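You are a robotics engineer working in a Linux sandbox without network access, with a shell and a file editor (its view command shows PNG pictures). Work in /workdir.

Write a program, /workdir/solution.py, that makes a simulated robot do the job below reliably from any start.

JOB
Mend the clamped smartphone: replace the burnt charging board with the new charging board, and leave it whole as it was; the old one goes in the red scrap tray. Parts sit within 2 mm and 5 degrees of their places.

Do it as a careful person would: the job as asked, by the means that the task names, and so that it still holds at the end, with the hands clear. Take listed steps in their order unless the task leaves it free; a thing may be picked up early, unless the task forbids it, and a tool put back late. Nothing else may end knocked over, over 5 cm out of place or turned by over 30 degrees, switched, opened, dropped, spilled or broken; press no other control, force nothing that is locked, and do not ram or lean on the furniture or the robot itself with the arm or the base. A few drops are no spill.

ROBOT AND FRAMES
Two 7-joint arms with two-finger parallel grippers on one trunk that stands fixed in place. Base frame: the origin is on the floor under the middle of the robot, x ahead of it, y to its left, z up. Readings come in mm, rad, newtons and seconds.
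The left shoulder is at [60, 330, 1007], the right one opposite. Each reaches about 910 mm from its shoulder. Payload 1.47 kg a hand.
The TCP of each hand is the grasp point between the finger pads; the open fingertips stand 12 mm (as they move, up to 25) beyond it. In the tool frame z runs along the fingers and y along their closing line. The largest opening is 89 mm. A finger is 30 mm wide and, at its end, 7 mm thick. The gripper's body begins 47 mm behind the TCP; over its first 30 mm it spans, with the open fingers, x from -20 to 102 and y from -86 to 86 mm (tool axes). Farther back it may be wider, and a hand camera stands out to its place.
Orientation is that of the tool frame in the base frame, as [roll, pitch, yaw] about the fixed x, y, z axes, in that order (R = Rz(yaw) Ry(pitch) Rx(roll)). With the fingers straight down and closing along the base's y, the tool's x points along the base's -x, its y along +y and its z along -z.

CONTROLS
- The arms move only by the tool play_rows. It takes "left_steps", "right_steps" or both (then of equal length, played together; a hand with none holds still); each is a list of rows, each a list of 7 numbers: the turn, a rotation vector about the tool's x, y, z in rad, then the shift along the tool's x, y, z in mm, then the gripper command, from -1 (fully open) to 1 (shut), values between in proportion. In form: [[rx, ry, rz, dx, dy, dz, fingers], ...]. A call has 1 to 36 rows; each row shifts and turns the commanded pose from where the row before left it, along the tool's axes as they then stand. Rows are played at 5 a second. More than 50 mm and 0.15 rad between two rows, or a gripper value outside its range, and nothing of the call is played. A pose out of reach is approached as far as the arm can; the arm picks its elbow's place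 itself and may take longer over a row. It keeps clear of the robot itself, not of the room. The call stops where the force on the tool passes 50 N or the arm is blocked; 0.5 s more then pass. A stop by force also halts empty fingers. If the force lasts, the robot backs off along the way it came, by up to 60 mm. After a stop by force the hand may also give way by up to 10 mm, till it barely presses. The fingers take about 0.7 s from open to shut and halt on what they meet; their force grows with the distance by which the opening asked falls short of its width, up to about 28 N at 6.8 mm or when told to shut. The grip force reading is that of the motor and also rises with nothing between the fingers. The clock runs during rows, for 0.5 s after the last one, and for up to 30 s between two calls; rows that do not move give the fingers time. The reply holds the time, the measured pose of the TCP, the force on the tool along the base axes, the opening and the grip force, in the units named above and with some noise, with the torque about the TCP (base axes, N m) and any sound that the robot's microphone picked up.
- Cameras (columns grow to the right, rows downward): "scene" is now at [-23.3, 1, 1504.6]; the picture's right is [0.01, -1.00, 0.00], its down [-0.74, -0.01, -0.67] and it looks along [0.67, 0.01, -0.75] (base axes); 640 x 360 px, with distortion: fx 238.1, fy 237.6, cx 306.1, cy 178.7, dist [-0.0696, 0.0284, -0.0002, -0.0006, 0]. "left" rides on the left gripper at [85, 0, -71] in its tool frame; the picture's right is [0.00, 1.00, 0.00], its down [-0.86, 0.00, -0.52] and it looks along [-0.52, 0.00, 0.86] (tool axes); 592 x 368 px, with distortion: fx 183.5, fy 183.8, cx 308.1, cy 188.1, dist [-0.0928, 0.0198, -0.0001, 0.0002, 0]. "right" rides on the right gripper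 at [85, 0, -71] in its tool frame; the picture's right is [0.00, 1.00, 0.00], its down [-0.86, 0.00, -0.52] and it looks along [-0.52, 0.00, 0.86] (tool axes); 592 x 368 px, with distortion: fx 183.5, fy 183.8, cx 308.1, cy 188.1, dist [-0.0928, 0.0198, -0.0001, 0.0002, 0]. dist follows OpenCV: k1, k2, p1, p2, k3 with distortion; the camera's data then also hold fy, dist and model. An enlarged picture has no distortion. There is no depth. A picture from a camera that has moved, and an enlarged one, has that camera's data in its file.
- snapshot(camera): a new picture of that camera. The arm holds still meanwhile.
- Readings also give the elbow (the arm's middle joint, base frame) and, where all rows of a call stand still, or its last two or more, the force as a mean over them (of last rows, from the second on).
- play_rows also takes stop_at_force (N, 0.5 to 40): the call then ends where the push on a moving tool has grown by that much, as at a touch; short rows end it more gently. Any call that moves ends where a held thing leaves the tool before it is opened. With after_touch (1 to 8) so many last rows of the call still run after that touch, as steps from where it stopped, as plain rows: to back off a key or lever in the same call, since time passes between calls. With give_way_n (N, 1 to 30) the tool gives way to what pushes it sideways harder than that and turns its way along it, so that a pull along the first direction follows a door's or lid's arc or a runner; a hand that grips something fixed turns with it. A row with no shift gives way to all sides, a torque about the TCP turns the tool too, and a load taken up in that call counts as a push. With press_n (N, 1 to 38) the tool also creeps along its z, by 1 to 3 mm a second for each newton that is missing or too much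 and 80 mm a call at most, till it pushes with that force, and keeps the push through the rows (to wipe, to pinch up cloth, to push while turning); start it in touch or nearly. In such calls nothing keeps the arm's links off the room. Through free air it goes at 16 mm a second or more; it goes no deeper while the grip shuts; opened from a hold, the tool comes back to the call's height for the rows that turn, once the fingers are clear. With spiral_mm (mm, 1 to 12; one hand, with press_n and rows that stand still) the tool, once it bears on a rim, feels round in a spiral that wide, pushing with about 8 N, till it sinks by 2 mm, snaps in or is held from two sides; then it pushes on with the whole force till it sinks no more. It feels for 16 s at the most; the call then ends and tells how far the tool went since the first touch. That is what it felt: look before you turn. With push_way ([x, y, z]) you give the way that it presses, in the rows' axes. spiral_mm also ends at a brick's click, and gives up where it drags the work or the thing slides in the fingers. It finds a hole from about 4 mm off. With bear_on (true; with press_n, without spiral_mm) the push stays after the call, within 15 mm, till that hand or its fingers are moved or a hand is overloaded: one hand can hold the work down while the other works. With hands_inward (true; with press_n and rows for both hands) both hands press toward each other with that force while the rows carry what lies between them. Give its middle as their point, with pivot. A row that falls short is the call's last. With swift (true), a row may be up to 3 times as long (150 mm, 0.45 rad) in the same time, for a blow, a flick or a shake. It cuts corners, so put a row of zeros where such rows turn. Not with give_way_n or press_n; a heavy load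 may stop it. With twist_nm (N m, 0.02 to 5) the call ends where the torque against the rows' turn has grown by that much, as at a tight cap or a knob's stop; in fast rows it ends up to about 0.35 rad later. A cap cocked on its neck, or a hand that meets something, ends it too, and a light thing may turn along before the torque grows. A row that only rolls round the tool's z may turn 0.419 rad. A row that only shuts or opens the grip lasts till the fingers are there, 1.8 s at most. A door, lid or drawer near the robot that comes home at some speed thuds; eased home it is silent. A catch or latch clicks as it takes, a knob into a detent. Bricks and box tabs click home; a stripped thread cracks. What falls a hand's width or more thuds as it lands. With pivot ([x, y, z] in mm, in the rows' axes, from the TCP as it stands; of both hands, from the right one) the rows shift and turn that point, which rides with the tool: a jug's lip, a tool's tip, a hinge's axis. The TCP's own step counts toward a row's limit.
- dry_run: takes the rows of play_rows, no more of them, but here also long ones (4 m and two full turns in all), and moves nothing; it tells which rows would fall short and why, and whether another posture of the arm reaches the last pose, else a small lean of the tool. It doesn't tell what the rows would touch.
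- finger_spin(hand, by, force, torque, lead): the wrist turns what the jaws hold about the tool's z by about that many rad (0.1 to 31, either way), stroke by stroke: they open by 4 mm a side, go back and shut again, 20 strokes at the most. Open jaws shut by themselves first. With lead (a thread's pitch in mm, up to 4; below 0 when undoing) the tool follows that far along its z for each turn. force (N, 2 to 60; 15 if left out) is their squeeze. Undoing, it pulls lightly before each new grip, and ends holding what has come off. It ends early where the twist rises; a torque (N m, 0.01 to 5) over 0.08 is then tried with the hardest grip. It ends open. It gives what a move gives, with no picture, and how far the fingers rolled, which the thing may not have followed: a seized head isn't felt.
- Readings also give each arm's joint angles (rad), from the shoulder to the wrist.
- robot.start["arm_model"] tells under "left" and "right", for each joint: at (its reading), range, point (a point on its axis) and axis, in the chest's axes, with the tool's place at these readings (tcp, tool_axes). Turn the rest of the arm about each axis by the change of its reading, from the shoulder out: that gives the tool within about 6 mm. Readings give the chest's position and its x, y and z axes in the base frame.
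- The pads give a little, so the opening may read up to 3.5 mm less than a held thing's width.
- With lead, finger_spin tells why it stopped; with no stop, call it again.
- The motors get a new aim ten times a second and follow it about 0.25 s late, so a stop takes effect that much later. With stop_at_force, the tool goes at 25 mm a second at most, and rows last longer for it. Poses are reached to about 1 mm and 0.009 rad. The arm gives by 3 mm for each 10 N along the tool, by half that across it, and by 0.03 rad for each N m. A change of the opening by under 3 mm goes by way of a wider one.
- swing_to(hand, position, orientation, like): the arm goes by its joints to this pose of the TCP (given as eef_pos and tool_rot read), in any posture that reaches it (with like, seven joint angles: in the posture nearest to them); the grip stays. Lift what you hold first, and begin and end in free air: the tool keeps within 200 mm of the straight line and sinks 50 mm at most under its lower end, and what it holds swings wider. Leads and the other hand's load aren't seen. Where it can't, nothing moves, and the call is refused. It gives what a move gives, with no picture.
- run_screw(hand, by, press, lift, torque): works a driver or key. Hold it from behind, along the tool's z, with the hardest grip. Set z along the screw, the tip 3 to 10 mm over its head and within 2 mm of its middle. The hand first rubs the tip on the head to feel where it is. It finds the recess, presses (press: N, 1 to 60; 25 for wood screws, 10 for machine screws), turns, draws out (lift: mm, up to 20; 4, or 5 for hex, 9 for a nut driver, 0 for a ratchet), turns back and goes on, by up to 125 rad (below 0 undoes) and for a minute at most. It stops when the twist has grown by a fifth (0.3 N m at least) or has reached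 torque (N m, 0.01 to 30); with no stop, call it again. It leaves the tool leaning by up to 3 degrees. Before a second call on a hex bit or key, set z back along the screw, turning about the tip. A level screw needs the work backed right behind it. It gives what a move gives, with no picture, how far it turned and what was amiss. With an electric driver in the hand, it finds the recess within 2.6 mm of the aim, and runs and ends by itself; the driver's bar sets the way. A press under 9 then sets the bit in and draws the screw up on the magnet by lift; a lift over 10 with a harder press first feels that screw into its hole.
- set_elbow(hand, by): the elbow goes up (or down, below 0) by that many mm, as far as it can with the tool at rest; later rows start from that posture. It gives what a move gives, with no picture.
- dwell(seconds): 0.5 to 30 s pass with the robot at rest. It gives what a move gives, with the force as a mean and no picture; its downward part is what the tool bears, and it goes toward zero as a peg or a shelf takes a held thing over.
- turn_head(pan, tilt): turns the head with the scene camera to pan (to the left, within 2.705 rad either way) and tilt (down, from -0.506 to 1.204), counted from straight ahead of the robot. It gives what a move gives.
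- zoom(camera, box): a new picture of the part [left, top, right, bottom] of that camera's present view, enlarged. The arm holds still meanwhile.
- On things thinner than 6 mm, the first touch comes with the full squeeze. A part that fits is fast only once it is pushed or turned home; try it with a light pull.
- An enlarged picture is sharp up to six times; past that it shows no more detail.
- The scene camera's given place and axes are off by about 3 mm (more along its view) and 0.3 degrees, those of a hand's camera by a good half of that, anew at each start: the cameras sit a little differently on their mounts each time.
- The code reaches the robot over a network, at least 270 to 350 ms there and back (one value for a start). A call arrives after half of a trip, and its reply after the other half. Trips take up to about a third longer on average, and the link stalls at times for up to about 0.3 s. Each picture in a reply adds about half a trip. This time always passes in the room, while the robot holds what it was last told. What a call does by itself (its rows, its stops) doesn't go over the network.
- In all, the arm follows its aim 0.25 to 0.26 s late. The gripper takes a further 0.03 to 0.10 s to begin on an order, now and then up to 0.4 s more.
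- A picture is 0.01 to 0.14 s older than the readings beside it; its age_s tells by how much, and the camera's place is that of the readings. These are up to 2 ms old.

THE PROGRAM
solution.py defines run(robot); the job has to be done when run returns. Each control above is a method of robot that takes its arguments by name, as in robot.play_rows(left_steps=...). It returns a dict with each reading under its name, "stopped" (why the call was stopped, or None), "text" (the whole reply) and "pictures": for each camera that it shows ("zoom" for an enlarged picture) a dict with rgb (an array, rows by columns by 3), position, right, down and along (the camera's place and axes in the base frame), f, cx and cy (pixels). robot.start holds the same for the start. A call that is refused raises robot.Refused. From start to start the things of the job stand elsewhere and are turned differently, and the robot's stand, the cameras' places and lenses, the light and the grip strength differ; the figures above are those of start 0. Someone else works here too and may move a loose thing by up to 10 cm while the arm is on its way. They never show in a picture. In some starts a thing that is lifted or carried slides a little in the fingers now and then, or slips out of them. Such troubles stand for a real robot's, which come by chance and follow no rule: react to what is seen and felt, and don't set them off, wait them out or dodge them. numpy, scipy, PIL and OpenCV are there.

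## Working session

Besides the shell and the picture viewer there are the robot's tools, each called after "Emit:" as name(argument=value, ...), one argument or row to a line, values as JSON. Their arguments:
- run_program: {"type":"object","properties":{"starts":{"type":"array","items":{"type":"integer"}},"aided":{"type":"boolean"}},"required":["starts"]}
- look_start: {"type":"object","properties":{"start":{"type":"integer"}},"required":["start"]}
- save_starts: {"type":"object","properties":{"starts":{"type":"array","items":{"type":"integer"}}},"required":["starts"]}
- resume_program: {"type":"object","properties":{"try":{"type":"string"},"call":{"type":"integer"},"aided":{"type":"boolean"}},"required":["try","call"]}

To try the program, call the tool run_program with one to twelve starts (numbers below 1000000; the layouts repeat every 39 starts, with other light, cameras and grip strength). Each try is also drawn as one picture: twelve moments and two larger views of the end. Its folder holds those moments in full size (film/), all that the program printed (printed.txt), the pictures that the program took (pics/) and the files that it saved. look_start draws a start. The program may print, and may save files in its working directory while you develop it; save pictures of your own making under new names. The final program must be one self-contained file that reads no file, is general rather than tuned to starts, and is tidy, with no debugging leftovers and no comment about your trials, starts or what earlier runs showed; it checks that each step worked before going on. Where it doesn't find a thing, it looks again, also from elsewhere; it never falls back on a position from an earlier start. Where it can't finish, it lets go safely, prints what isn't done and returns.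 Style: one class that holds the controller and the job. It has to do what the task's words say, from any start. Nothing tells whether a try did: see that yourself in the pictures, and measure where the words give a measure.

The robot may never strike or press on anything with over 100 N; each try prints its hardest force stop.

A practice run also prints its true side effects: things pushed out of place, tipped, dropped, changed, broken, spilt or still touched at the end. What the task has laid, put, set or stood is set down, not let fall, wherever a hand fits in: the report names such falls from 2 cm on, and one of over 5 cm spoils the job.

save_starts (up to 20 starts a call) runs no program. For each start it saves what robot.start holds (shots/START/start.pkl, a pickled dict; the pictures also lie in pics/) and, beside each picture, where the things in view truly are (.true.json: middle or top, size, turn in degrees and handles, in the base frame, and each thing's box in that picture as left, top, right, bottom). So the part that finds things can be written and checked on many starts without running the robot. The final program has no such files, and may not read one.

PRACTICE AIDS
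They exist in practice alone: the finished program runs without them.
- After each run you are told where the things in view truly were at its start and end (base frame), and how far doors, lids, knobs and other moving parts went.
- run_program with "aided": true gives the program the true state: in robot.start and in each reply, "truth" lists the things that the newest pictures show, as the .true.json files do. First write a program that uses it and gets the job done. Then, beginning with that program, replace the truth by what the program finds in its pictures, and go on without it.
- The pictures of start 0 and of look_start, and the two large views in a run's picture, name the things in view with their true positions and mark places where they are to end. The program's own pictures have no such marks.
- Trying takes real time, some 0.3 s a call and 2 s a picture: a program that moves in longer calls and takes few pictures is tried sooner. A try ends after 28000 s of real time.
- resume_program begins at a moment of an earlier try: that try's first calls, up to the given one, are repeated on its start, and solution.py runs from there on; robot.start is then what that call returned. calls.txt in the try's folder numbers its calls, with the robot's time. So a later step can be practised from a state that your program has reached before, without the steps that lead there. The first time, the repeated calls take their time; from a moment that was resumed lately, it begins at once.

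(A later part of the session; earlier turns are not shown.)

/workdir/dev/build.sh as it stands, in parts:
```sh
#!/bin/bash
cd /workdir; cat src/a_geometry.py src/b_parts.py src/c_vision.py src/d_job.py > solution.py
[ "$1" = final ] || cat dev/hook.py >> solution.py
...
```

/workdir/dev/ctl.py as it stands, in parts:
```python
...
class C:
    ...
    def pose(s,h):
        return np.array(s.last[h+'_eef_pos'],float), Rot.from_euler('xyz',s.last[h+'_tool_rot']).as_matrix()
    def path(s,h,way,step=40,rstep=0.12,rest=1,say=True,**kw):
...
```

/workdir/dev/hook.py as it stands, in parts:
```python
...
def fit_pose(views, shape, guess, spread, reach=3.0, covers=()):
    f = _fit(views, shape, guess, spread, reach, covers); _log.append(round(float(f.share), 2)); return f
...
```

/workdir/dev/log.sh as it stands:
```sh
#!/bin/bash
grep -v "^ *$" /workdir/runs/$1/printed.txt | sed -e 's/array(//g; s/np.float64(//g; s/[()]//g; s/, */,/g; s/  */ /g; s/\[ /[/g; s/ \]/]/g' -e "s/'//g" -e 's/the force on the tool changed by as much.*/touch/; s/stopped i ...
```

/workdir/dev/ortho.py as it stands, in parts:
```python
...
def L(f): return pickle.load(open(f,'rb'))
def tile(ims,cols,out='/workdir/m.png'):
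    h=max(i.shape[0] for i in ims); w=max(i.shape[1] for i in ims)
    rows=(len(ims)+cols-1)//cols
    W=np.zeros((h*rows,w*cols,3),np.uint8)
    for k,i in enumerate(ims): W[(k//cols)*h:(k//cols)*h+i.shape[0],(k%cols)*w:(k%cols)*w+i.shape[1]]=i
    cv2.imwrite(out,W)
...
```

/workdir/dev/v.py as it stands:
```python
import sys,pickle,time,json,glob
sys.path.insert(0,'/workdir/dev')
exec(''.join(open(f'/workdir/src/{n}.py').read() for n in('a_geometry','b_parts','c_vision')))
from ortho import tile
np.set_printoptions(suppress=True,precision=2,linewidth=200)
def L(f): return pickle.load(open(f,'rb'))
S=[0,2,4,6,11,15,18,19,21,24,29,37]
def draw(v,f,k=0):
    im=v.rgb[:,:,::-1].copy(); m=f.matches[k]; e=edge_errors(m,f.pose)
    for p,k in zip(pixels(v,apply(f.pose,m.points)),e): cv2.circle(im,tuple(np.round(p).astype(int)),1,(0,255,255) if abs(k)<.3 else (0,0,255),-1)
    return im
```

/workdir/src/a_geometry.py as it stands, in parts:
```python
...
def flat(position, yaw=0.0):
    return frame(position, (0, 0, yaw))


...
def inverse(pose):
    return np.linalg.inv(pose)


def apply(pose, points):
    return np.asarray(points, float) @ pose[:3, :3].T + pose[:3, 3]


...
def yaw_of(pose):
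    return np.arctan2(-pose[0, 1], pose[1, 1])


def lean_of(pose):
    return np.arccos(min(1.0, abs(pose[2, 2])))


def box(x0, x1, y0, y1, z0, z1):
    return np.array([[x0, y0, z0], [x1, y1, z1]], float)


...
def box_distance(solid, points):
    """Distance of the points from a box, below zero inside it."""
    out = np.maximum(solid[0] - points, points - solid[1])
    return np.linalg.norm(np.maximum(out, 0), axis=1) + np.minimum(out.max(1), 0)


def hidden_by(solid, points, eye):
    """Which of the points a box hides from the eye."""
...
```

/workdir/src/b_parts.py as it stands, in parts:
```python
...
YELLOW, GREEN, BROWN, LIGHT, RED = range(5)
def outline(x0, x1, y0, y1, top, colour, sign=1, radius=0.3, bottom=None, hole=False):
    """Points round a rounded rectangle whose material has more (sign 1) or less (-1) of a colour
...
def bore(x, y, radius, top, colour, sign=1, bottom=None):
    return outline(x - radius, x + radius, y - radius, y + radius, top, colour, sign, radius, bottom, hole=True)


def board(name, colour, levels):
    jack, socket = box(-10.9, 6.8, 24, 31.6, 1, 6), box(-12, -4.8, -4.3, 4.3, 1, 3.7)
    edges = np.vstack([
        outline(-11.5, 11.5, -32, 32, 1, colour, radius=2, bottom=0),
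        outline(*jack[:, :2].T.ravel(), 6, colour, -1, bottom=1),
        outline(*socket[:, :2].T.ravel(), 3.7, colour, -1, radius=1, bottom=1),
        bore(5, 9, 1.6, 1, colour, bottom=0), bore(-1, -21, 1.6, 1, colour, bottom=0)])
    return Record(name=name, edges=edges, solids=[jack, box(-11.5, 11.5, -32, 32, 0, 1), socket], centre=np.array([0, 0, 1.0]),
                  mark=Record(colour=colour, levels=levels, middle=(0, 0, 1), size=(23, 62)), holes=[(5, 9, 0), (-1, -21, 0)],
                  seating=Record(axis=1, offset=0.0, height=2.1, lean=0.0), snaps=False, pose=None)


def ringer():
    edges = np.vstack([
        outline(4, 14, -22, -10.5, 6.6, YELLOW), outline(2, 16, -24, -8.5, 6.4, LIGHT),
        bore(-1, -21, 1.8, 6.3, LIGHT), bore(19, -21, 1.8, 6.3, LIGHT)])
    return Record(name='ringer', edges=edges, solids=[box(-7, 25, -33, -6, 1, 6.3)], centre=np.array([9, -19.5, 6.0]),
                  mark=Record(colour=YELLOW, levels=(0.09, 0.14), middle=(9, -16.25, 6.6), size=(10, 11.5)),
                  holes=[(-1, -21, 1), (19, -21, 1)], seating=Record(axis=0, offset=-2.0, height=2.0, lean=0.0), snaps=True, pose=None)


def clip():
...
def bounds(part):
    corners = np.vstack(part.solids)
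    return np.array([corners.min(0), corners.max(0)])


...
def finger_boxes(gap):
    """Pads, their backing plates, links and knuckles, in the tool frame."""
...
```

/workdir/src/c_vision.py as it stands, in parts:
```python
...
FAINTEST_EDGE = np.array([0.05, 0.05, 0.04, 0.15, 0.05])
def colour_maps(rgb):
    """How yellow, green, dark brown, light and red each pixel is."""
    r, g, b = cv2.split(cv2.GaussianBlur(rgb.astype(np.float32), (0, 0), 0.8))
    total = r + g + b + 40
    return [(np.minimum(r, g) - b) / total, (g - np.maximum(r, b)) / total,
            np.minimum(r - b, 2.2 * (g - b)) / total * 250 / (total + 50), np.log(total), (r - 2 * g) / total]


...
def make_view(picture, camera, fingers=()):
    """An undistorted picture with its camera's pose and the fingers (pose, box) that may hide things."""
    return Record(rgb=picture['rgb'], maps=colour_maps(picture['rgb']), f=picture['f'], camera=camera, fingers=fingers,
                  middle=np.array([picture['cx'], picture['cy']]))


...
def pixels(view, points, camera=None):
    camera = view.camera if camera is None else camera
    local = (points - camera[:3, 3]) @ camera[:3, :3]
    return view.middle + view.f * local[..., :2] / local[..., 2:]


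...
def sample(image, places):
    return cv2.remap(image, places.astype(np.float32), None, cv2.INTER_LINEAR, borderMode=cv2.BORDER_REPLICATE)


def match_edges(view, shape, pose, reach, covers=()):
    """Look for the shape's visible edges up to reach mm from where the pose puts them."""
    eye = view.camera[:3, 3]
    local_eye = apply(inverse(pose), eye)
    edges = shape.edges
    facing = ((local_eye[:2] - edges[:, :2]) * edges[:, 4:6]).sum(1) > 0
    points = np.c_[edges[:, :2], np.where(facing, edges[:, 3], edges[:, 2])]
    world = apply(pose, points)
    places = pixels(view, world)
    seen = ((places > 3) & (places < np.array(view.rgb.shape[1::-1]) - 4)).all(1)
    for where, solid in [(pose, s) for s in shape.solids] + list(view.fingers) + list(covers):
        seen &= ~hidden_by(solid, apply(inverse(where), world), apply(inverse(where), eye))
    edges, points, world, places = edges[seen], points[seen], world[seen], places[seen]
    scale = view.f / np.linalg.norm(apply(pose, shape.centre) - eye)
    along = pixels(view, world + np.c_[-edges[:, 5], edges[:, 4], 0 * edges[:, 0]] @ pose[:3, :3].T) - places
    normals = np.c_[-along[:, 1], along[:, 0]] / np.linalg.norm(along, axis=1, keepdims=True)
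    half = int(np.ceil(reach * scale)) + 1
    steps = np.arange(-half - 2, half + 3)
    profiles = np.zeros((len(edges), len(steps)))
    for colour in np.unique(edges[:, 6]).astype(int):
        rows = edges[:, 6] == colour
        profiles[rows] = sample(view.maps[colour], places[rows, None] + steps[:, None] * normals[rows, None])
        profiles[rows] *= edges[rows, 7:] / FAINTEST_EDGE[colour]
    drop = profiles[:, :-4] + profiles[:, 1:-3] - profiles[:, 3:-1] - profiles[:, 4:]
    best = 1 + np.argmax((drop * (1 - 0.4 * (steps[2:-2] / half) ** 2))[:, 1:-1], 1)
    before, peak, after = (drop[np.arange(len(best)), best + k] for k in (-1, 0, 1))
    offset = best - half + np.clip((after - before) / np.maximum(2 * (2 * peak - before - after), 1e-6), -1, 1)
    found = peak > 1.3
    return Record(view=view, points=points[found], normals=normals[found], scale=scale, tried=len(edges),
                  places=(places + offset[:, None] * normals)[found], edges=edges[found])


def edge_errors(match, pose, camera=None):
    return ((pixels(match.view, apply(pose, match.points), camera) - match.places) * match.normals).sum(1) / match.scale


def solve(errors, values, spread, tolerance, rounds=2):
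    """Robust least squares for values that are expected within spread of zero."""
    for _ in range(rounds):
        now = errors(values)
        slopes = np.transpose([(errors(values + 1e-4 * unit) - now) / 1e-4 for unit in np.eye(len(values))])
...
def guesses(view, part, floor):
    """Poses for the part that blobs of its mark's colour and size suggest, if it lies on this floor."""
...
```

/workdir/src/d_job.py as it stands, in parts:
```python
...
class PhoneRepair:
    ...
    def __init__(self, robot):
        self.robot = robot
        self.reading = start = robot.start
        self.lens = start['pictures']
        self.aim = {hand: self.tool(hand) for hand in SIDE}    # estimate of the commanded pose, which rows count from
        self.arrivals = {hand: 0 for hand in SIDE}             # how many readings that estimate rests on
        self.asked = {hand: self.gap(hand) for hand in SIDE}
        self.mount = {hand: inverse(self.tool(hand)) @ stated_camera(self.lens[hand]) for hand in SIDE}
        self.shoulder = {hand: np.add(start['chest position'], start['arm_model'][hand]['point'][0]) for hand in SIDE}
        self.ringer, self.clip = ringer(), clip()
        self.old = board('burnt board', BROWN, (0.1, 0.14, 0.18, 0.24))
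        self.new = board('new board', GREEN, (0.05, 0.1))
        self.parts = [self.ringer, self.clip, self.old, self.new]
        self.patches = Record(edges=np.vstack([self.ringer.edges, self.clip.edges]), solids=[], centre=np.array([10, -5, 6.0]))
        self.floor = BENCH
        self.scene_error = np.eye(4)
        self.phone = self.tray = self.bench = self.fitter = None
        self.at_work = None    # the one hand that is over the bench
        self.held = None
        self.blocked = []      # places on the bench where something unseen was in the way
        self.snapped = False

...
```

```bash
cd /workdir && dev/log.sh 017_start2 230 | sed -n '30,38p;50,62p'; echo; dev/log.sh 017_start19 230 | sed -n '40,52p'; echo;  dev/log.sh 017_start4 230 | sed -n '39,56p'; cat > dev/show.py <<'E'
import sys; sys.path.insert(0,'/workdir/dev')
from v import *
def view(run,n):
    d=L(f'/workdir/runs/{run}/v{n:03d}.pkl'); m=np.array([[-0.7],[0.7]])
    v=make_view(d,d['tool']@d['mount'],[(d['tool'],s+m) for s in finger_boxes(d['gap'])]); v.d=d; return v
def crop(v,im,pose,part,size=400,span=48):
    c=pixels(v,apply(pose,part.centre)); r=span*v.f/np.linalg.norm(apply(pose,part.centre)-v.camera[:3,3])
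    k=size/(2*r); M=np.array([[k,0,size/2-k*c[0]],[0,k,size/2-k*c[1]]]); return cv2.warpAffine(im,M,(size,size),flags=cv2.INTER_CUBIC),M
def overlay(v,f,part,size=400,span=48,k=0,gain=1.6):
    im,M=crop(v,np.clip(v.rgb[:,:,::-1]*gain,0,255).astype(np.uint8),f.pose,part,size,span)
    m=f.matches[k]; e=edge_errors(m,f.pose)
    for p in pixels(v,apply(f.pose,part.edges[:,:3])): cv2.circle(im,tuple(np.round(M@[*p,1]).astype(int)),0,(255,128,0),-1)
    for p,k in zip(m.places,e): cv2.circle(im,tuple(np.round(M@[*p,1]).astype(int)),1,(0,255,255) if abs(k)<max(.3,.7/m.scale) else (0,0,255),-1)
    cv2.putText(im,f'{f.share:.2f} n{m.tried} f{len(e)} s{m.scale:.1f}',(3,14),0,0.5,(255,255,255),1)
    return im
def grid(ims,cols):
    ims=ims+[0*ims[0]]*(-len(ims)%cols); cv2.imwrite('/workdir/m.png',np.vstack([np.hstack(ims[i:i+cols]) for i in range(0,len(ims),cols)]))
NEW=board('new board', GREEN, (0.05, 0.1)); OLD=board('burnt board', BROWN, (0.1, 0.14, 0.18, 0.24))
E
python - <<'E'
exec(open('/workdir/dev/show.py').read())
ims=[]
for run,n in [('017_start15',202),('017_start15',253),('017_start2',181),('017_start15',375)]:
    v=view(run,n); g=v.d['phone'] if not v.d['held'] else v.d['tool']@v.d['held'][1]
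    f=fit_pose([v],NEW,g,[3,3,0.01,1e-3,1e-3,0.1],2.0); ims.append(overlay(v,f,NEW,600,42))
grid(ims,2)
E
```

```text
#96 t185.2 ease False,miss,[-0.15,-0.18,0.96] 
#99 t190.2 ease False,miss,[0.1 ,-0.17,-0.24] 
#101 t194.2 pick 8.0,off,[-0.1 ,-0. ,0.24],[0.656,0.869,-0.124,1.262,0.113,1.014,0.503] [0.72,0.61,0.64,0.65]
 #103 t197.9 [row 8 left hand: the held thing left the tool; the commanded pose is now the measured one]
Setback: the left hand did not arrive: row 8 left hand: the held thing left the tool; the commanded pose is now the measured one
 let go at [32.87 182.35 13.75] y0.2 l0.3 F [1.6,2.4,0.1] gap 2.8 snap False
#111 t210.6 at_rest [625.71 5.77 753.56] y-1.4 l21.1,->,[625.71 5.77 753.56] y-1.4 l21.1 
#111 t210.6 find burnt board,left,[625.71 5.77 753.56] y-1.4 l21.1,[625.47,6.86,756.36],[626.0,9.0,754.0],-91.0,19 [0.02,0.32,0.33,0.33,0.52,0.26,0.6,0.35]
#111 t210.6 plan_grip True,1,0.0,53,[624.45 41.58 769.06] y178.6 l21.1,525 
#141 t267.5 at_rest [573.61 -134.19 745.41] y-90.0 l10.5,->,[573.61 -134.19 745.41] y-90.0 l10.5 
#144 t273.8 ease False,miss,[-0.42,0.3 ,-0.07] 
#145 t275.8 ease False,miss,[-0.2 ,0.63,-0.07] 
#147 t279.6 pick 8.2,off,[0.64,-0. ,0.03],[0.48,0.496,-0.108,1.993,-0.086,0.494,-1.11] [0.1,0.4,0.7,0.56]
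#150 t285.4 look_in_hand moved,[-0.92,0.34,0.61],[-1.63,2.25,0.16],[618.98,-59.55,778.95],[620.0,-60.0,778.0],-91.0,3 [0.6,0.72]
 #151 t288.7 [row 7 right hand: the held thing left the tool; the commanded pose is now the measured one]
#151 ease raised [] [617.8 -33.4 793.3] y-0.4 l2.6,3.0
Setback: the right hand did not arrive: row 7 right hand: the held thing left the tool; the commanded pose is now the measured one
 let go at [0.31 -0.09 5.83] y-0.1 l0.1 F [-0.6,-0.1,0.1] gap 3.0 snap False
#155 t296.3 at_rest [619.51 -59.8 760.16] y0.4 l0.6,->,[619.53 -59.91 760.11] y0.3 l0.0 [0.66]
#155 t296.3 find new board,right,[619.53 -59.91 760.11] y0.3 l0.0,[619.28,-59.91,763.11],[619.0,-60.0,763.0],-90.0,0 [0.7,0.66]
#155 t296.3 plan_grip True,1,0.0,53,[617.34 -32.12 787.44] y-179.7 l0.0,557 
#157 t300.8 at_rest [619.59 -59.91 759.83] y0.3 l0.5,->,[619.82 -59.61 760.11] y0.3 l0.0 [0.58]

#134 t264.5 at_rest [680.76 -266.85 746.21] y-82.5 l10.0,->,[680.76 -266.85 746.21] y-82.5 l10.0 
#137 t270.9 ease False,miss,[0.29,0.26,-0.38] 
#138 t272.7 ease False,miss,[0.49,-0.13,0.23] 
#140 t276.6 pick 7.9,off,[-0.18,0. ,-0.29],[0.387,1.15,-0.616,0.911,0.557,1.396,1.333] [0.27,0.39,0.68,0.63]
 #142 t280.5 [row 7 right hand: the held thing left the tool; the commanded pose is now the measured one]
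Setback: the right hand did not arrive: row 7 right hand: the held thing left the tool; the commanded pose is now the measured one
 let go at [-3.48 -134.28 19.21] y-69.7 l8.3 F [-0.7,1.0,1.3] gap 1.6 snap False
#146 t290.6 at_rest [611.6 -255.51 741.5] y-76.7 l1.0,->,[611.84 -256.14 740.25] y-76.5 l0.0 [0.77]
#146 t290.6 find new board,right,[611.84 -256.14 740.25] y-76.5 l0.0,[611.78,-255.89,743.25],[612.0,-256.0,743.0],-167.0,0 [0.09,0.4,0.77,0.77]
#146 t290.6 plan_grip True,1,0.0,53,[638.4 -247.66 767.58] y103.5 l0.0,508 
#149 t299.4 at_rest [611.82 -256.02 740.47] y-76.5 l0.4,->,[611.75 -255.92 740.25] y-76.4 l0.0 [0.66]
#152 t305.7 ease False,miss,[0.37,0.23,0.12] 
#153 t307.8 ease False,miss,[-0.28,-0.3 ,0.22] 

#113 t232.1 plan_grip True,1,0.0,53,[623.52 -162.78 772.24] y-84.4 l9.9,471 
#117 t239.2 at_rest [655.9 -158.66 747.88] y96.2 l11.5,->,[655.9 -158.66 747.88] y96.2 l11.5 
#117 t239.2 plan_grip True,1,0.0,53,[623.58 -163.81 769.16] y-83.8 l11.5,466 
#121 t244.7 at_rest [655.72 -158.58 748.1] y96.2 l11.6,->,[655.72 -158.58 748.1] y96.2 l11.6 
#122 t248.0 ease False,miss,[0.35,-0.43,0.71] 
#131 t262.9 ease False,miss,[0.24,0.25,0.19] 
 #132 t264.9 [row 4 right hand: the held thing left the tool; the commanded pose is now the measured one]
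#132 pick raised [0.18,0.56,0.4,0.46,0.42] [623.3 -163.6 771.3] y-83.4 l11.4,2.1
Setback: the new board is not properly between the fingers
 let go at [-14.62 -198.34 -10.42] y96.5 l11.4 F [0.0,0.3,1.3] gap 2.1 snap False
#141 t277.5 at_rest [659.78 -158.5 748.22] y96.0 l13.8,->,[659.78 -158.5 748.22] y96.0 l13.8 
#141 t277.5 find new board,right,[659.78 -158.5 748.22] y96.0 l13.8,[659.09,-158.78,751.13],[659.0,-159.0,751.0],6.0,14 [0.55,0.54,0.37,0.5,0.33,0.56,0.56,0.38]
#141 t277.5 plan_grip False,1,0.0,41,[626.83 -167.62 768.88] y-84.0 l13.8,459 
#144 t282.8 at_rest [659.8 -158.72 748.04] y95.5 l13.1,->,[659.8 -158.72 748.04] y95.5 l13.1 
#149 t292.5 ease False,miss,[-0.75,0.16,0.42] 
#152 t297.9 ease False,miss,[-0.71,0.04,-0.34] 
#154 t301.8 pick 8.1,off,[-0.11,-0. ,0.17],[0.239,0.539,0.047,1.972,-0.188,0.414,-1.225] [0.54,0.37,0.5,0.33,0.56,0.56,0.38,0.53]
 #158 t313.5 [row 5 right hand: touch
```

View /workdir/m.png

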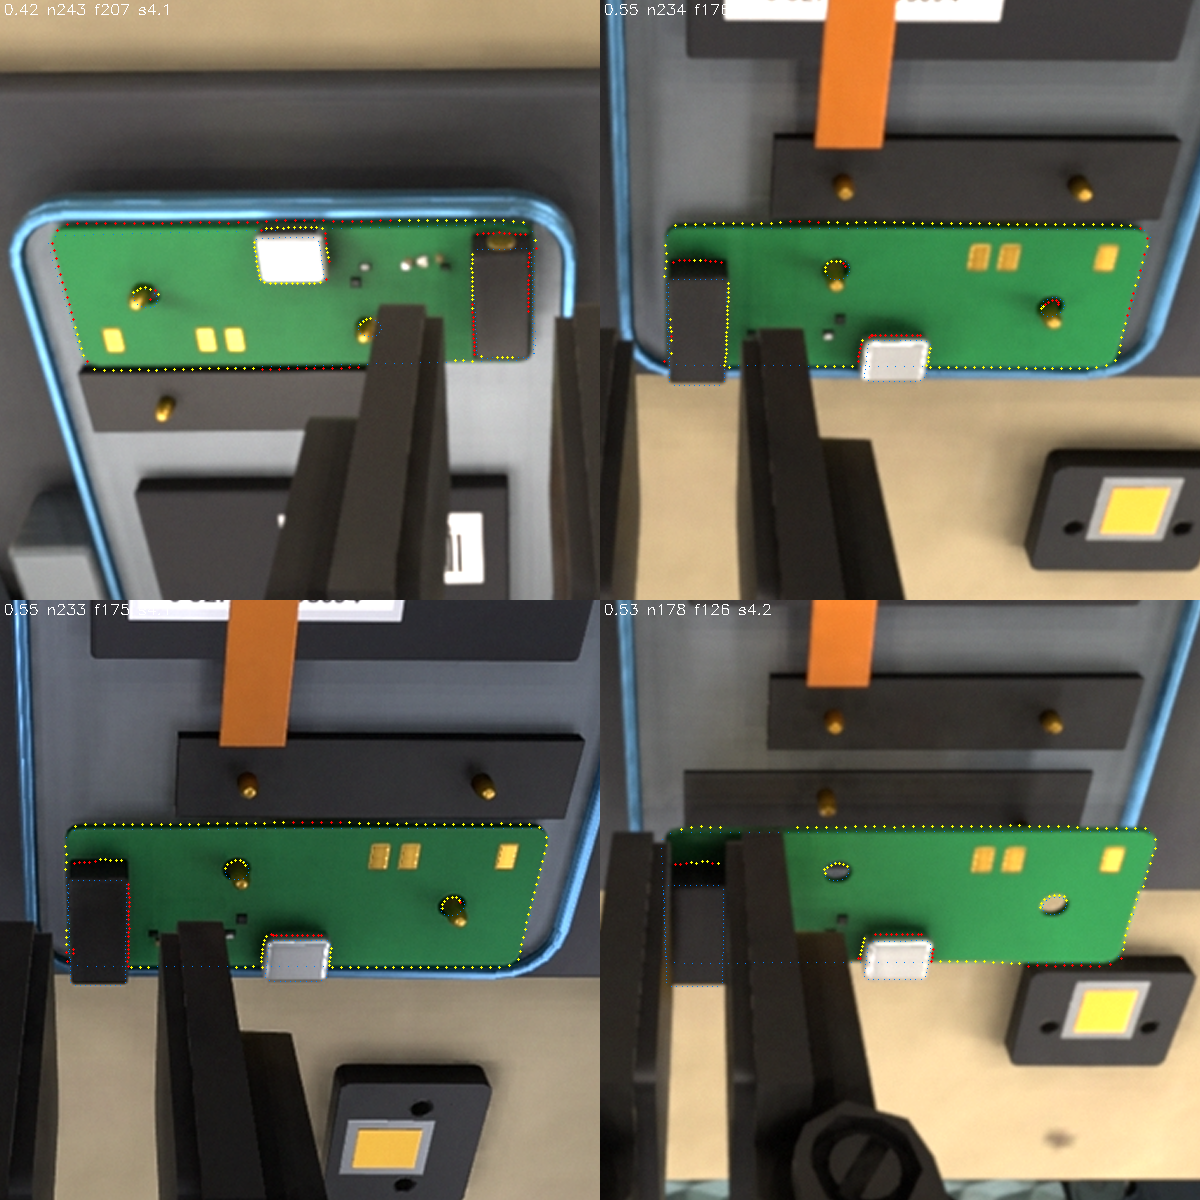

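```bash
cd /workdir && cat > dev/collect.py <<'E'
# gather hand views of boards with a reference pose
import re,os
exec(open('/workdir/dev/show.py').read())
out=[]
for run in sorted(glob.glob('/workdir/runs/017_*')):
    for l in open(run+'/printed.txt'):
        m=re.match(r"#(\d+) t\S+ find \('(\w+ \w+|ringer)', '\w+', '\[(.*?)\] y(\S+) l(\S+?)'",l)
        if m: print(os.path.basename(run),m.groups(), l[l.rfind('(['):].strip()[:60]) if 'board' in m.group(2) else None
E
python dev/collect.py | cut -c1-170 | head -50
python - <<'E'
exec(open('/workdir/dev/show.py').read())
# top-down rectification of a seated new board and burnt board to measure the pads
ims=[]
for run,n,part in [('017_start15',202,NEW),('017_start15',253,NEW)]:
    v=view(run,n); f=fit_pose([v],part,v.d['phone'],[3,3,0.01,1e-3,1e-3,0.1],2.0)
    x,y=np.meshgrid(np.arange(-15,15,1/16),np.arange(-36,36,1/16),indexing='ij')
    im=sample(v.rgb,pixels(v,apply(f.pose,np.stack([x,y,0*x+1],-1))))
    ye=colour_maps(im)[0]>0.15
    n_,lab,st,c=cv2.connectedComponentsWithStats(ye.astype(np.uint8))
    for s in st[1:]:
        if s[4]>500: print('x',s[1]/16-15,(s[1]+s[3])/16-15,'y',s[0]/16-36,(s[0]+s[2])/16-36)
    ims.append(im[:,:,::-1])
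cv2.imwrite('/workdir/m.png',np.vstack(ims))
E
```

```text
017_start11 ('91', 'burnt board', ' 669.94 -110.23  760.31', '0.6', '0.0') ([670.0, -110.0, 763.0], -90.0, 0)) [0.7, 0.7, 0.58, 0.4, 0.
017_start11 ('110', 'burnt board', '611.75 -89.54 740.31', '0.0', '0.0') ([611.0, -90.0, 743.0], -90.0, 0)) [0.76, 0.67]
017_start11 ('137', 'new board', '705.82 -35.53 752.69', '-63.1', '23.4') ([706.0, -36.0, 752.0], -152.0, 20)) [0.71]
017_start11 ('158', 'new board', '611.53 -74.2  740.31', '-0.0', '0.0') ([611.0, -74.0, 743.0], -90.0, 0)) [0.87, 0.76]
017_start15 ('95', 'burnt board', ' 669.63 -160.28  760.01', '0.2', '0.0') ([669.0, -160.0, 763.0], -90.0, 0)) [0.72, 0.71]
017_start15 ('124', 'burnt board', ' 610.57 -139.2   740.01', '0.1', '0.0') ([610.0, -139.0, 743.0], -90.0, 0)) [0.7, 0.71, 0.4, 0.62]
017_start15 ('157', 'new board', '699.43 -67.47 745.75', '126.1', '14.4') ([700.0, -68.0, 748.0], 38.0, 10)) [0.24, 0.53, 0.35, 0.48, 
017_start15 ('227', 'new board', ' 669.57 -158.49  762.74', '0.5', '2.7') ([670.0, -160.0, 763.0], -90.0, 0)) [0.51, 0.47, 0.51, 0.36,
017_start15 ('259', 'new board', ' 669.62 -159.13  762.63', '1.0', '3.1') ([670.0, -160.0, 763.0], -90.0, 0)) [0.53, 0.5, 0.52, 0.56, 
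017_start15 ('299', 'new board', ' 609.24 -124.38  740.01', '1.4', '0.0') ([609.0, -124.0, 743.0], -89.0, 0)) [0.81, 0.72]
017_start15 ('332', 'new board', ' 670.53 -159.66  760.01', '1.3', '0.0') ([670.0, -160.0, 763.0], -90.0, 0)) [0.66, 0.65, 0.49, 0.61]
017_start15 ('362', 'new board', ' 669.82 -160.16  760.01', '0.4', '0.0') ([670.0, -160.0, 763.0], -90.0, 0)) [0.68, 0.68, 0.55, 0.61]
017_start15 ('383', 'new board', ' 609.66 -124.77  740.01', '0.1', '0.0') ([609.0, -125.0, 743.0], -90.0, 0)) [0.81, 0.72]
017_start15 ('410', 'new board', ' 670.4  -160.04  760.01', '1.6', '0.0') ([670.0, -160.0, 763.0], -89.0, 0)) [0.65, 0.65, 0.5, 0.6]
017_start19 ('98', 'burnt board', ' 620.13 -108.72  760.25', '0.2', '0.0') ([619.0, -110.0, 763.0], -90.0, 0)) [0.7, 0.7, 0.52, 0.63]
017_start19 ('130', 'new board', ' 680.09 -265.7   748.43', '-83.1', '11.4') ([681.0, -266.0, 749.0], -173.0, 10)) [0.27, 0.39, 0.68]
017_start19 ('146', 'new board', ' 611.84 -256.14  740.25', '-76.5', '0.0') ([612.0, -256.0, 743.0], -167.0, 0)) [0.09, 0.4, 0.77, 0.77]
017_start2 ('92', 'burnt board', '619.96 -59.95 760.11', '-0.3', '0.0') ([620.0, -60.0, 763.0], -90.0, 0)) [0.72, 0.61]
017_start2 ('111', 'burnt board', '625.71   5.77 753.56', '-1.4', '21.1') ([626.0, 9.0, 754.0], -91.0, 19)) [0.02, 0.32, 0.33, 0.33, 0
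017_start2 ('137', 'new board', ' 573.3  -133.66  746.61', '-90.5', '9.0') ([573.0, -134.0, 748.0], 179.0, 9)) [0.1, 0.4, 0.7]
017_start2 ('155', 'new board', '619.53 -59.91 760.11', '0.3', '0.0') ([619.0, -60.0, 763.0], -90.0, 0)) [0.7, 0.66]
017_start2 ('183', 'new board', '619.7  -59.16 761.54', '0.9', '1.7') ([620.0, -60.0, 763.0], -90.0, 0)) [0.72, 0.52]
017_start4 ('87', 'burnt board', '670.09  40.75 760.25', '-0.1', '0.0') ([670.0, 40.0, 763.0], -90.0, 0)) [0.71, 0.59]
017_start4 ('113', 'new board', ' 655.25 -157.61  750.08', '95.6', '9.9') ([655.0, -159.0, 750.0], 7.0, 13)) [0.18, 0.56, 0.4]
017_start4 ('141', 'new board', ' 659.78 -158.5   748.22', '96.0', '13.8') ([659.0, -159.0, 751.0], 6.0, 14)) [0.55, 0.54, 0.37, 0.5, 0
017_start4 ('166', 'new board', '610.47 -34.83 740.25', '-0.1', '0.0') ([610.0, -35.0, 743.0], -90.0, 0)) [0.73, 0.66]
017_start6 ('96', 'burnt board', '620.46  -9.69 760.21', '0.1', '0.0') ([620.0, -10.0, 763.0], -90.0, 0)) [0.68, 0.68, 0.49, 0.6]
017_start6 ('118', 'new board', ' 643.07 -105.71  744.95', '-38.5', '8.7') ([643.0, -106.0, 748.0], -129.0, 9)) [0.67, 0.45, 0.68]
x -9.75 -7.75 y 26.1875 29.125
x -3.0625 0.9375 y -23.375 -20.0625
x 3.4375 7.75 y 7.0 9.625
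x 3.8125 8.375 y -28.3125 -25.4375
x 4.125 8.6875 y -15.4375 -12.5
x 4.25 8.8125 y -11.4375 -8.5625
x -4.6875 -0.375 y -22.6875 -19.5
x 1.4375 6.4375 y 8.0 10.75
x 4.8125 9.1875 y -28.0625 -25.25
x 4.875 9.25 y -15.0625 -12.25
x 4.875 9.3125 y -11.0625 -8.25
```

```bash
cd /workdir && python - <<'E'
s=open('src/c_vision.py').read()
def rep(a,b):
    global s
    assert s.count(a)==1,(s.count(a),a)
    s=s.replace(a,b)
a=s.index("def match_edges("); b=s.index("def edge_errors(")
s=s[:a]+'''def visible_edges(view, shape, pose, covers):
    """The shape's edge points that the view can show, with a millimetre to either side: rows and points."""
    eye, edges = view.camera[:3, 3], shape.edges
    facing = ((apply(inverse(pose), eye)[:2] - edges[:, :2]) * edges[:, 4:6]).sum(1) > 0
    points = np.c_[edges[:, :2], np.where(facing, edges[:, 3], edges[:, 2])]
    places = pixels(view, apply(pose, points))
    seen = ((places > 3) & (places < np.array(view.rgb.shape[1::-1]) - 4)).all(1)
    for side in (-1, 1):
        probes = apply(pose, points + 0.8 * side * np.c_[edges[:, 4:6], np.zeros(len(edges))])
        own = [(pose, solid) for solid in shape.solids if side == 1 or solid[0, 2] >= shape.face]
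        for where, solid in own + list(view.fingers) + list(covers):
            hidden = hidden_by(solid, apply(inverse(where), probes), apply(inverse(where), eye))
            seen &= ~(hidden & ((where is not pose) | (side * edges[:, 7] == -1 if False else True)))
    return edges[seen], points[seen]


'''*0+'''def match_edges(view, shape, pose, reach, covers=()):
    """Look for the shape's visible edges up to reach mm from where the pose puts them."""
    eye = view.camera[:3, 3]
    local_eye = apply(inverse(pose), eye)
    edges = shape.edges
    facing = ((local_eye[:2] - edges[:, :2]) * edges[:, 4:6]).sum(1) > 0
    points = np.c_[edges[:, :2], np.where(facing, edges[:, 3], edges[:, 2])]
    world = apply(pose, points)
    places = pixels(view, world)
    seen = ((places > 3) & (places < np.array(view.rgb.shape[1::-1]) - 4)).all(1) & shape.shows(edges, points, local_eye)
    for where, solid in [(pose, s) for s in shape.solids] + list(view.fingers) + list(covers):
        seen &= ~hidden_by(solid, apply(inverse(where), world), apply(inverse(where), eye))
    edges, points, world, places = edges[seen], points[seen], world[seen], places[seen]
    scale = view.f / np.linalg.norm(apply(pose, shape.centre) - eye)
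    along = pixels(view, world + np.c_[-edges[:, 5], edges[:, 4], 0 * edges[:, 0]] @ pose[:3, :3].T) - places
    normals = np.c_[-along[:, 1], along[:, 0]] / np.linalg.norm(along, axis=1, keepdims=True)
    half = int(np.ceil(reach * scale)) + 1
    steps = np.arange(-half - 2, half + 3)
    profiles = np.zeros((len(edges), len(steps)))
    for colour in np.unique(edges[:, 6]).astype(int):
        rows = edges[:, 6] == colour
        profiles[rows] = sample(view.maps[colour], places[rows, None] + steps[:, None] * normals[rows, None])
        profiles[rows] *= edges[rows, 7:] / FAINTEST_EDGE[colour]
    offset, strength = steepest_drop(profiles, 1 - 0.4 * (steps[2:-2] / half) ** 2)
    found = strength > 1.3
    places = sharpened(view, (places + offset[:, None] * normals)[found], normals[found], edges[found, 6] == LIGHT)
    return Record(view=view, points=points[found], normals=normals[found], scale=scale, tried=len(edges), places=places)


def steepest_drop(profiles, favour=1.0):
    """For each profile: how far from its middle it drops most, and by how much."""
    drop = profiles[:, :-4] + profiles[:, 1:-3] - profiles[:, 3:-1] - profiles[:, 4:]
    best = 1 + np.argmax((drop * favour)[:, 1:-1], 1)
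    before, peak, after = (drop[np.arange(len(best)), best + k] for k in (-1, 0, 1))
    return best - drop.shape[1] // 2 + np.clip((after - before) / np.maximum(2 * (2 * peak - before - after), 1e-6), -1, 1), peak


def sharpened(view, places, normals, by_light):
    """Colour ratios put an edge too far towards its darker side; this finds it again in the plain colours."""
    if not len(places):
        return places
    colours = sample(view.rgb, places[:, None] + np.arange(-SH, SH + 1)[:, None] * normals[:, None]).astype(float)
    contrast = colours[:, SH - SC] - colours[:, SH + SC]
    contrast -= np.where(by_light, 0, GREY)[:, None] * contrast.mean(1, keepdims=True)
    return places + steepest_drop(np.einsum('nsc,nc->ns', colours, contrast))[0][:, None] * normals
SH, SC, GREY = 5, 3, 0.9


'''+s[b:]
open('src/c_vision.py','w').write(s)

s=open('src/b_parts.py').read()
a=s.index("def board("); b=s.index("def ringer(")
s=s[:a]+'''def board(name, colour, levels):
    def shows(rows, points, eye):
        """The jack, the socket and the rim stand out only where some plain board shows next to them."""
        beside = points - 1.0 * rows[:, 7:] * np.c_[rows[:, 4:6], 0 * rows[:, 0]]
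        beside += (beside - eye) * ((beside[:, 2:] - 1).clip(0) / (eye[2] - beside[:, 2:]))
        return (rows[:, 6] != colour) | ((box_distance(plate, beside) < 0.01) & ~hidden_by(jack, beside, eye) & ~hidden_by(socket, beside, eye))

    plate, jack, socket = box(-11.5, 11.5, -32, 32, 0, 1), box(-10.9, 6.8, 24, 31.6, 1, 6), box(-12, -4.8, -4.3, 4.3, 1, 3.7)
    edges = np.vstack([
        outline(-11.5, 11.5, -32, 32, 1, colour, radius=2, bottom=0),
        outline(*jack[:, :2].T.ravel(), 6, colour, -1, bottom=1),
        outline(*socket[:, :2].T.ravel(), 3.7, colour, -1, radius=1, bottom=1),
        bore(5, 9, 1.6, 1, colour, bottom=0), bore(-1, -21, 1.6, 1, colour, bottom=0),
        *[outline(4.5, 9, y - 1.45, y + 1.45, 1.1, LIGHT) for y in (-26.8, -13.8, -9.8)]])
    return Record(name=name, edges=edges, solids=[jack, plate, socket], centre=np.array([0, 0, 1.0]), shows=shows,
                  mark=Record(colour=colour, levels=levels, middle=(0, 0, 1), size=(23, 62)), holes=[(5, 9, 0), (-1, -21, 0)],
                  seating=Record(axis=1, offset=0.0, height=2.1, lean=0.0), snaps=False, pose=None)


'''+s[b:]
open('src/b_parts.py','w').write(s)
E
cat > dev/tfit.py <<'E'
import re,os
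exec(open('/workdir/dev/show.py').read())
def cases():
    for run in sorted(glob.glob('/workdir/runs/017_*')):
        lines=open(run+'/printed.txt').read().split('\n')
        for i,l in enumerate(lines):
            m=re.match(r"#(\d+) t\S+ find \('(\w+ board)', '\w+', '\[(.*?)\] y(\S+) l(\S+?)'.*\(\[(.*?)\], (\S+), (\S+)\)\)",l)
            if not m: continue
            n2=next((int(x.split()[0][1:]) for x in lines[i+1:i+4] if 'at_rest' in x),None)
            yield os.path.basename(run),int(m[1]),n2,NEW if 'new' in m[2] else OLD,flat(np.array(m[3].split(),float),np.radians(float(m[4]))),np.array(m[6].split(','),float),float(m[7])+90,float(m[8])
PINS=[box(x-1.6,x+1.6,y-1.6,y+1.6,0,4.3) for x,y in ((5,9),(-1,-21))]
if __name__=='__main__':
    for a in sys.argv[1:]: exec(a)
    ims=[];E=[]
    for run,n,n2,part,g,mid,yaw,tilt in cases():
        v=view(run,n); cov=[(v.d['phone'],p) for p in PINS] if mid[2]>760 else []
        f=max((fit_pose([v],part,p,[8,8,8,.25,.25,.25],5.5,cov) for p in [g]+list(guesses(v,part,mid[2]-3))),key=lambda f:f.share)
        f=fit_pose([v],part,f.pose,[8,8,8,.25,.25,.25],2,cov)
        f2=fit_pose([v,view(run,n2)],part,f.pose,[8,8,8,.25,.25,.25],2.5,cov)
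        d=lambda f:(apply(f.pose,bounds(part).mean(0))-mid)
        E.append([*d(f),f.share,*d(f2),f2.share])
        if len(sys.argv)==1: print(run[4:],n,part.name[:3],tilt,'| %.2f'%f.share,d(f),'%.1f'%np.degrees(lean_of(f.pose)),'| %.2f'%f2.share,d(f2),'%.1f'%np.degrees(lean_of(f2.pose)))
        ims.append((f.share,overlay(v,f,part,400,40)))
    print(np.mean(E,0),np.std(E,0))
    grid([i[1] for i in sorted(ims,key=lambda x:x[0])[:6]],3)
E
python dev/tfit.py
```

```text
start11 91 bur 0.0 | 0.82 [-1.34  1.11  3.06] 1.9 | 0.73 [-0.61 -0.14  0.6 ] 0.9
start11 110 bur 0.0 | 0.76 [ 0.02 -0.45  1.69] 1.1 | 0.67 [0.39 0.11 0.48] 0.6
start11 137 new 20.0 | 0.95 [0.32 0.36 0.84] 21.5 | 0.54 [0.07 0.81 1.47] 20.2
start11 158 new 0.0 | 0.85 [ 0.53 -0.64 -0.7 ] 0.6 | 0.76 [ 0.18 -0.12  0.31] 0.8
start15 95 bur 0.0 | 0.80 [-0.03  0.11  1.05] 1.1 | 0.61 [ 0.18 -0.12  0.23] 1.1
start15 124 bur 0.0 | 0.86 [ 0.06 -0.75  0.89] 1.0 | 0.80 [ 0.32 -0.57  0.08] 0.2
start15 157 new 10.0 | 0.82 [-0.09 -0.24 -1.11] 10.7 | 0.74 [-0.4   0.14 -0.25] 10.1
start15 227 new 0.0 | 0.74 [-1.07  1.91  3.64] 2.4 | 0.69 [0.04 0.42 0.41] 0.8
start15 259 new 0.0 | 0.71 [-1.49  1.6   4.16] 3.1 | 0.75 [ 0.06 -0.47 -0.  ] 0.8
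start15 299 new 0.0 | 0.86 [ 0.33 -1.01 -1.24] 0.3 | 0.70 [ 0.04 -0.32 -0.25] 0.7
start15 332 new 0.0 | 0.81 [-1.4   2.27  3.84] 2.6 | 0.70 [-0.07  0.47  0.13] 0.6
start15 362 new 0.0 | 0.84 [-1.3   1.05  2.36] 2.1 | 0.67 [-0.52 -0.31 -0.16] 0.9
start15 383 new 0.0 | 0.85 [ 0.74 -0.36 -1.2 ] 0.4 | 0.77 [ 0.42  0.2  -0.21] 0.7
start15 410 new 0.0 | 0.82 [-1.04  1.21  2.51] 2.2 | 0.71 [-0.17  0.11  0.16] 0.7
start19 98 bur 0.0 | 0.80 [ 0.21 -0.31  2.06] 1.3 | 0.61 [0.55 0.42 0.54] 1.7
start19 130 new 10.0 | 0.83 [ 0.45 -1.23 -1.07] 10.0 | 0.64 [ 0.07 -0.56  0.18] 10.4
start19 146 new 0.0 | 0.83 [-0.27 -0.28 -0.48] 0.7 | 0.75 [-0.47  0.16  0.38] 0.3
start2 92 bur 0.0 | 0.74 [-1.37 -1.71  2.9 ] 2.8 | 0.61 [-0.61 -0.4   0.37] 1.5
start2 111 bur 19.0 | 0.82 [ 0.44 -0.99 -0.16] 20.2 | 0.70 [ 0.39 -0.55 -0.41] 19.2
start2 137 new 9.0 | 0.79 [ 0.54 -0.96 -1.18] 8.0 | 0.71 [ 0.22 -0.69 -0.93] 8.8
start2 155 new 0.0 | 0.89 [-0.36  1.11  1.97] 1.6 | 0.66 [0.15 0.14 0.05] 1.1
start2 183 new 0.0 | 0.80 [-1.21  1.61  3.17] 2.5 | 0.59 [-0.14  0.05  0.17] 0.7
start4 87 bur 0.0 | 0.76 [-0.93 -0.92  2.3 ] 2.0 | 0.68 [-0.51 -0.11  0.69] 1.4
start4 113 new 13.0 | 0.73 [ 1.07 -0.74 -0.32] 12.7 | 0.65 [ 0.67 -0.55  0.09] 12.2
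start4 141 new 14.0 | 0.76 [ 0.52 -0.47 -0.73] 13.6 | 0.76 [ 0.47 -0.52 -0.64] 13.5
start4 166 new 0.0 | 0.82 [ 0.45  0.38 -0.43] 0.3 | 0.73 [ 0.08 -0.17  0.52] 0.4
start6 96 bur 0.0 | 0.73 [-0.7  -1.04  2.48] 2.2 | 0.58 [-0.2   0.01  0.62] 1.4
start6 118 new 9.0 | 0.87 [ 0.41 -0.84 -1.58] 8.3 | 0.76 [-0.03 -0.24 -0.36] 8.7
[-0.23 -0.01  1.03  0.81  0.02 -0.1   0.15  0.69] [0.78 1.06 1.81 0.05 0.35 0.37 0.46 0.07]
```

View /workdir/m.png

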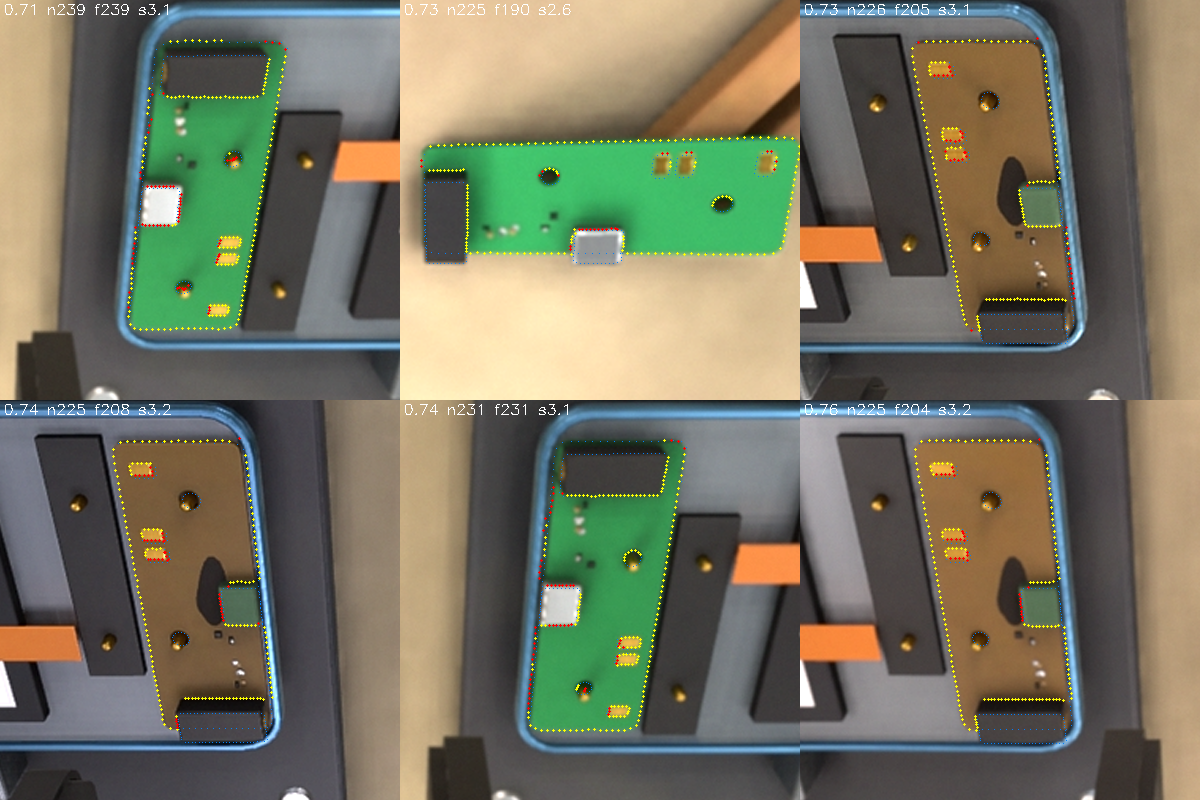

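```bash
cd /workdir && sed -i 's/\* normals\[:, None\]).astype(float)$/* normals[:, None]).astype(float) ** GAMMA/; s/^SH, SC, GREY = 5, 3, 0.9/SH, SC, GREY, GAMMA = 5, 3, 0.9, 1.0/' src/c_vision.py && for o in "GAMMA=1.0" "GAMMA=2.2" "GAMMA=2.2;GREY=0" "GAMMA=1.0;GREY=0" "GAMMA=2.2;GREY=1.0" "GAMMA=1.0;GREY=1.0" "GAMMA=2.2;SH=4;SC=2"; do echo $o; python dev/tfit.py "$o"; done
```

```text
GAMMA=1.0
[-0.23 -0.01  1.03  0.81  0.02 -0.1   0.15  0.69] [0.78 1.06 1.81 0.05 0.35 0.37 0.46 0.07]
GAMMA=2.2
[-0.23 -0.01  1.03  0.81  0.02 -0.1   0.15  0.69] [0.78 1.06 1.81 0.05 0.35 0.37 0.46 0.07]
GAMMA=2.2;GREY=0
[-0.23 -0.01  1.03  0.81  0.02 -0.1   0.15  0.69] [0.78 1.06 1.81 0.05 0.35 0.37 0.46 0.07]
GAMMA=1.0;GREY=0
[-0.23 -0.01  1.03  0.81  0.02 -0.1   0.15  0.69] [0.78 1.06 1.81 0.05 0.35 0.37 0.46 0.07]
GAMMA=2.2;GREY=1.0
[-0.23 -0.01  1.03  0.81  0.02 -0.1   0.15  0.69] [0.78 1.06 1.81 0.05 0.35 0.37 0.46 0.07]
GAMMA=1.0;GREY=1.0
[-0.23 -0.01  1.03  0.81  0.02 -0.1   0.15  0.69] [0.78 1.06 1.81 0.05 0.35 0.37 0.46 0.07]
GAMMA=2.2;SH=4;SC=2
[-0.23 -0.01  1.03  0.81  0.02 -0.1   0.15  0.69] [0.78 1.06 1.81 0.05 0.35 0.37 0.46 0.07]
```

```bash
cd /workdir && sed -i "1s|.*|exec(open('/workdir/dev/v.py').read())|; 2d" dev/show.py && for o in "GAMMA=2.2" "GAMMA=2.2;GREY=0" "GAMMA=1.0;GREY=0" "GAMMA=2.2;GREY=1.0" "GAMMA=1.0;GREY=1.0" "GAMMA=2.2;SH=4;SC=2"; do echo $o; python dev/tfit.py "$o"; done
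```

```text
GAMMA=2.2
[-0.52  0.08  1.65  0.72 -0.26  0.06  0.76  0.5 ] [1.07 1.51 2.55 0.06 0.72 0.87 1.58 0.19]
GAMMA=2.2;GREY=0
[-0.65  0.2   2.09  0.71 -0.39  0.22  1.17  0.47] [1.1  1.65 2.65 0.07 0.94 1.2  2.21 0.23]
GAMMA=1.0;GREY=0
[-0.54  0.22  1.89  0.77 -0.18  0.1   0.77  0.57] [0.98 1.5  2.4  0.08 0.7  0.95 1.78 0.21]
GAMMA=2.2;GREY=1.0
[-0.44  0.15  1.43  0.71 -0.27  0.09  0.81  0.5 ] [1.11 1.52 2.68 0.06 0.74 0.99 1.84 0.18]
GAMMA=1.0;GREY=1.0
[-0.02 -0.12  0.49  0.84  0.04 -0.1   0.15  0.68] [0.6  0.71 1.19 0.06 0.34 0.36 0.46 0.08]
GAMMA=2.2;SH=4;SC=2
[-0.18 -0.33  0.77  0.74  0.04 -0.18  0.14  0.63] [0.81 1.05 1.98 0.05 0.42 0.39 0.49 0.09]
```

```bash
cd /workdir && sed -i 's/^SH, SC, GREY, GAMMA = 5, 3, 0.9, 1.0/SH, SC, GREY, GAMMA = 5, 3, 1.0, 1.0/' src/c_vision.py && sed -i 's/tried=len(edges), places=places)/tried=len(edges), places=places, edges=edges[found], all=edges)/' src/c_vision.py && cat > dev/tres.py <<'E'
exec(open('/workdir/dev/tfit.py').read().split("if __name__")[0])
for a in sys.argv[1:]: exec(a)
from collections import defaultdict
R=defaultdict(list); N=defaultdict(int)
def key(e):
    x,y,top=e[:3]; n=e[4:6]; side='+x' if n[0]>.9 else '-x' if n[0]<-.9 else '+y' if n[1]>.9 else '-y' if n[1]<-.9 else 'c'
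    what='jack' if top==6 else 'sock' if abs(top-3.7)<.1 else 'pad' if top>1.05 else 'hole' if abs(x)<9 and abs(y)<28 else 'rim'
    return what,side if what!='hole' else ''
for run,n,n2,part,g,mid,yaw,tilt in cases():
    if tilt: continue
    vs=[view(run,n),view(run,n2)]; v=vs[0]; cov=[(v.d['phone'],p) for p in PINS] if mid[2]>760 else []
    g=flat((*g[:2,3],v.d['phone'][2,3]-(0 if mid[2]>760 else 20)),yaw_of(g))
    for v in vs:
        f=fit_pose([v],part,g,[8,8,.01,1e-4,1e-4,.25],2.5,cov); m=f.matches[0]
        for e,r in zip(m.edges,edge_errors(m,f.pose)): R[(part.name[:3],'seat' if mid[2]>760 else 'bench',*key(e))].append(-r)
        for e in m.all: N[(part.name[:3],'seat' if mid[2]>760 else 'bench',*key(e))]+=1
ks=sorted({k[2:] for k in R})
for k in ks:
    print('%-4s %-2s'%k,*['| %s %-5s %5.2f ±%.2f %3d%%'%(a,b,np.median(R[a,b,*k]),1.5*np.median(abs(R[a,b,*k]-np.median(R[a,b,*k]))),100*len(R[a,b,*k])/N[a,b,*k]) if R.get((a,b,*k)) else '|'+' '*27 for a in('new','bur') for b in('seat','bench')])
E
python dev/tres.py
```

```text
hole    | new seat  -0.18 ±0.20 100% | new bench -0.30 ±0.11 100% | bur seat   0.94 ±0.60  16% | bur bench -0.29 ±0.09 100%
jack +x | new seat   0.15 ±0.11 100% | new bench  0.08 ±0.10 100% | bur seat   0.18 ±0.14  98% | bur bench  0.48 ±0.23 100%
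jack -y | new seat   0.23 ±0.20  98% | new bench  0.21 ±0.21  98% | bur seat   0.19 ±0.13  97% | bur bench  0.22 ±0.19 100%
pad  +x | new seat   0.17 ±0.34 100% | new bench  0.05 ±0.12  92% | bur seat   0.17 ±0.34 100% | bur bench  0.11 ±0.33  86%
pad  +y | new seat  -0.08 ±0.07  91% | new bench -0.14 ±0.09 100% | bur seat  -0.23 ±0.22  88% | bur bench -0.26 ±0.11  65%
pad  -x | new seat  -0.61 ±0.29 100% | new bench -0.37 ±0.08  90% | bur seat  -0.72 ±0.18  97% | bur bench -0.65 ±0.26  75%
pad  -y | new seat  -0.21 ±0.19  99% | new bench -0.08 ±0.16  86% | bur seat  -0.14 ±0.16  98% | bur bench -0.13 ±0.19  83%
rim  +x | new seat  -0.04 ±0.09 100% | new bench -0.13 ±0.08 100% | bur seat  -0.02 ±0.11 100% | bur bench -0.12 ±0.14 100%
rim  +y | new seat  -0.04 ±0.05 100% | new bench -0.03 ±0.11 100% | bur seat   0.08 ±0.18 100% | bur bench -0.30 ±0.37 100%
rim  -x | new seat   0.17 ±0.30  99% | new bench -0.12 ±0.08  99% | bur seat   0.10 ±0.33 100% | bur bench -0.18 ±0.12  99%
rim  -y | new seat  -0.17 ±0.09 100% | new bench -0.23 ±0.17 100% | bur seat  -0.09 ±0.09 100% | bur bench -0.14 ±0.11 100%
sock +x | new seat  -0.10 ±0.48 100% | new bench -0.17 ±0.49 100% | bur seat  -0.05 ±0.15 100% | bur bench -0.11 ±0.10  97%
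sock +y | new seat   0.08 ±0.15 100% | new bench  0.16 ±0.21  98% | bur seat   0.04 ±0.07 100% | bur bench  0.06 ±0.05 100%
sock -y | new seat  -0.02 ±0.10  95% | new bench -0.03 ±0.10  94% | bur seat  -0.18 ±0.07  92% | bur bench -0.17 ±0.05 100%
```

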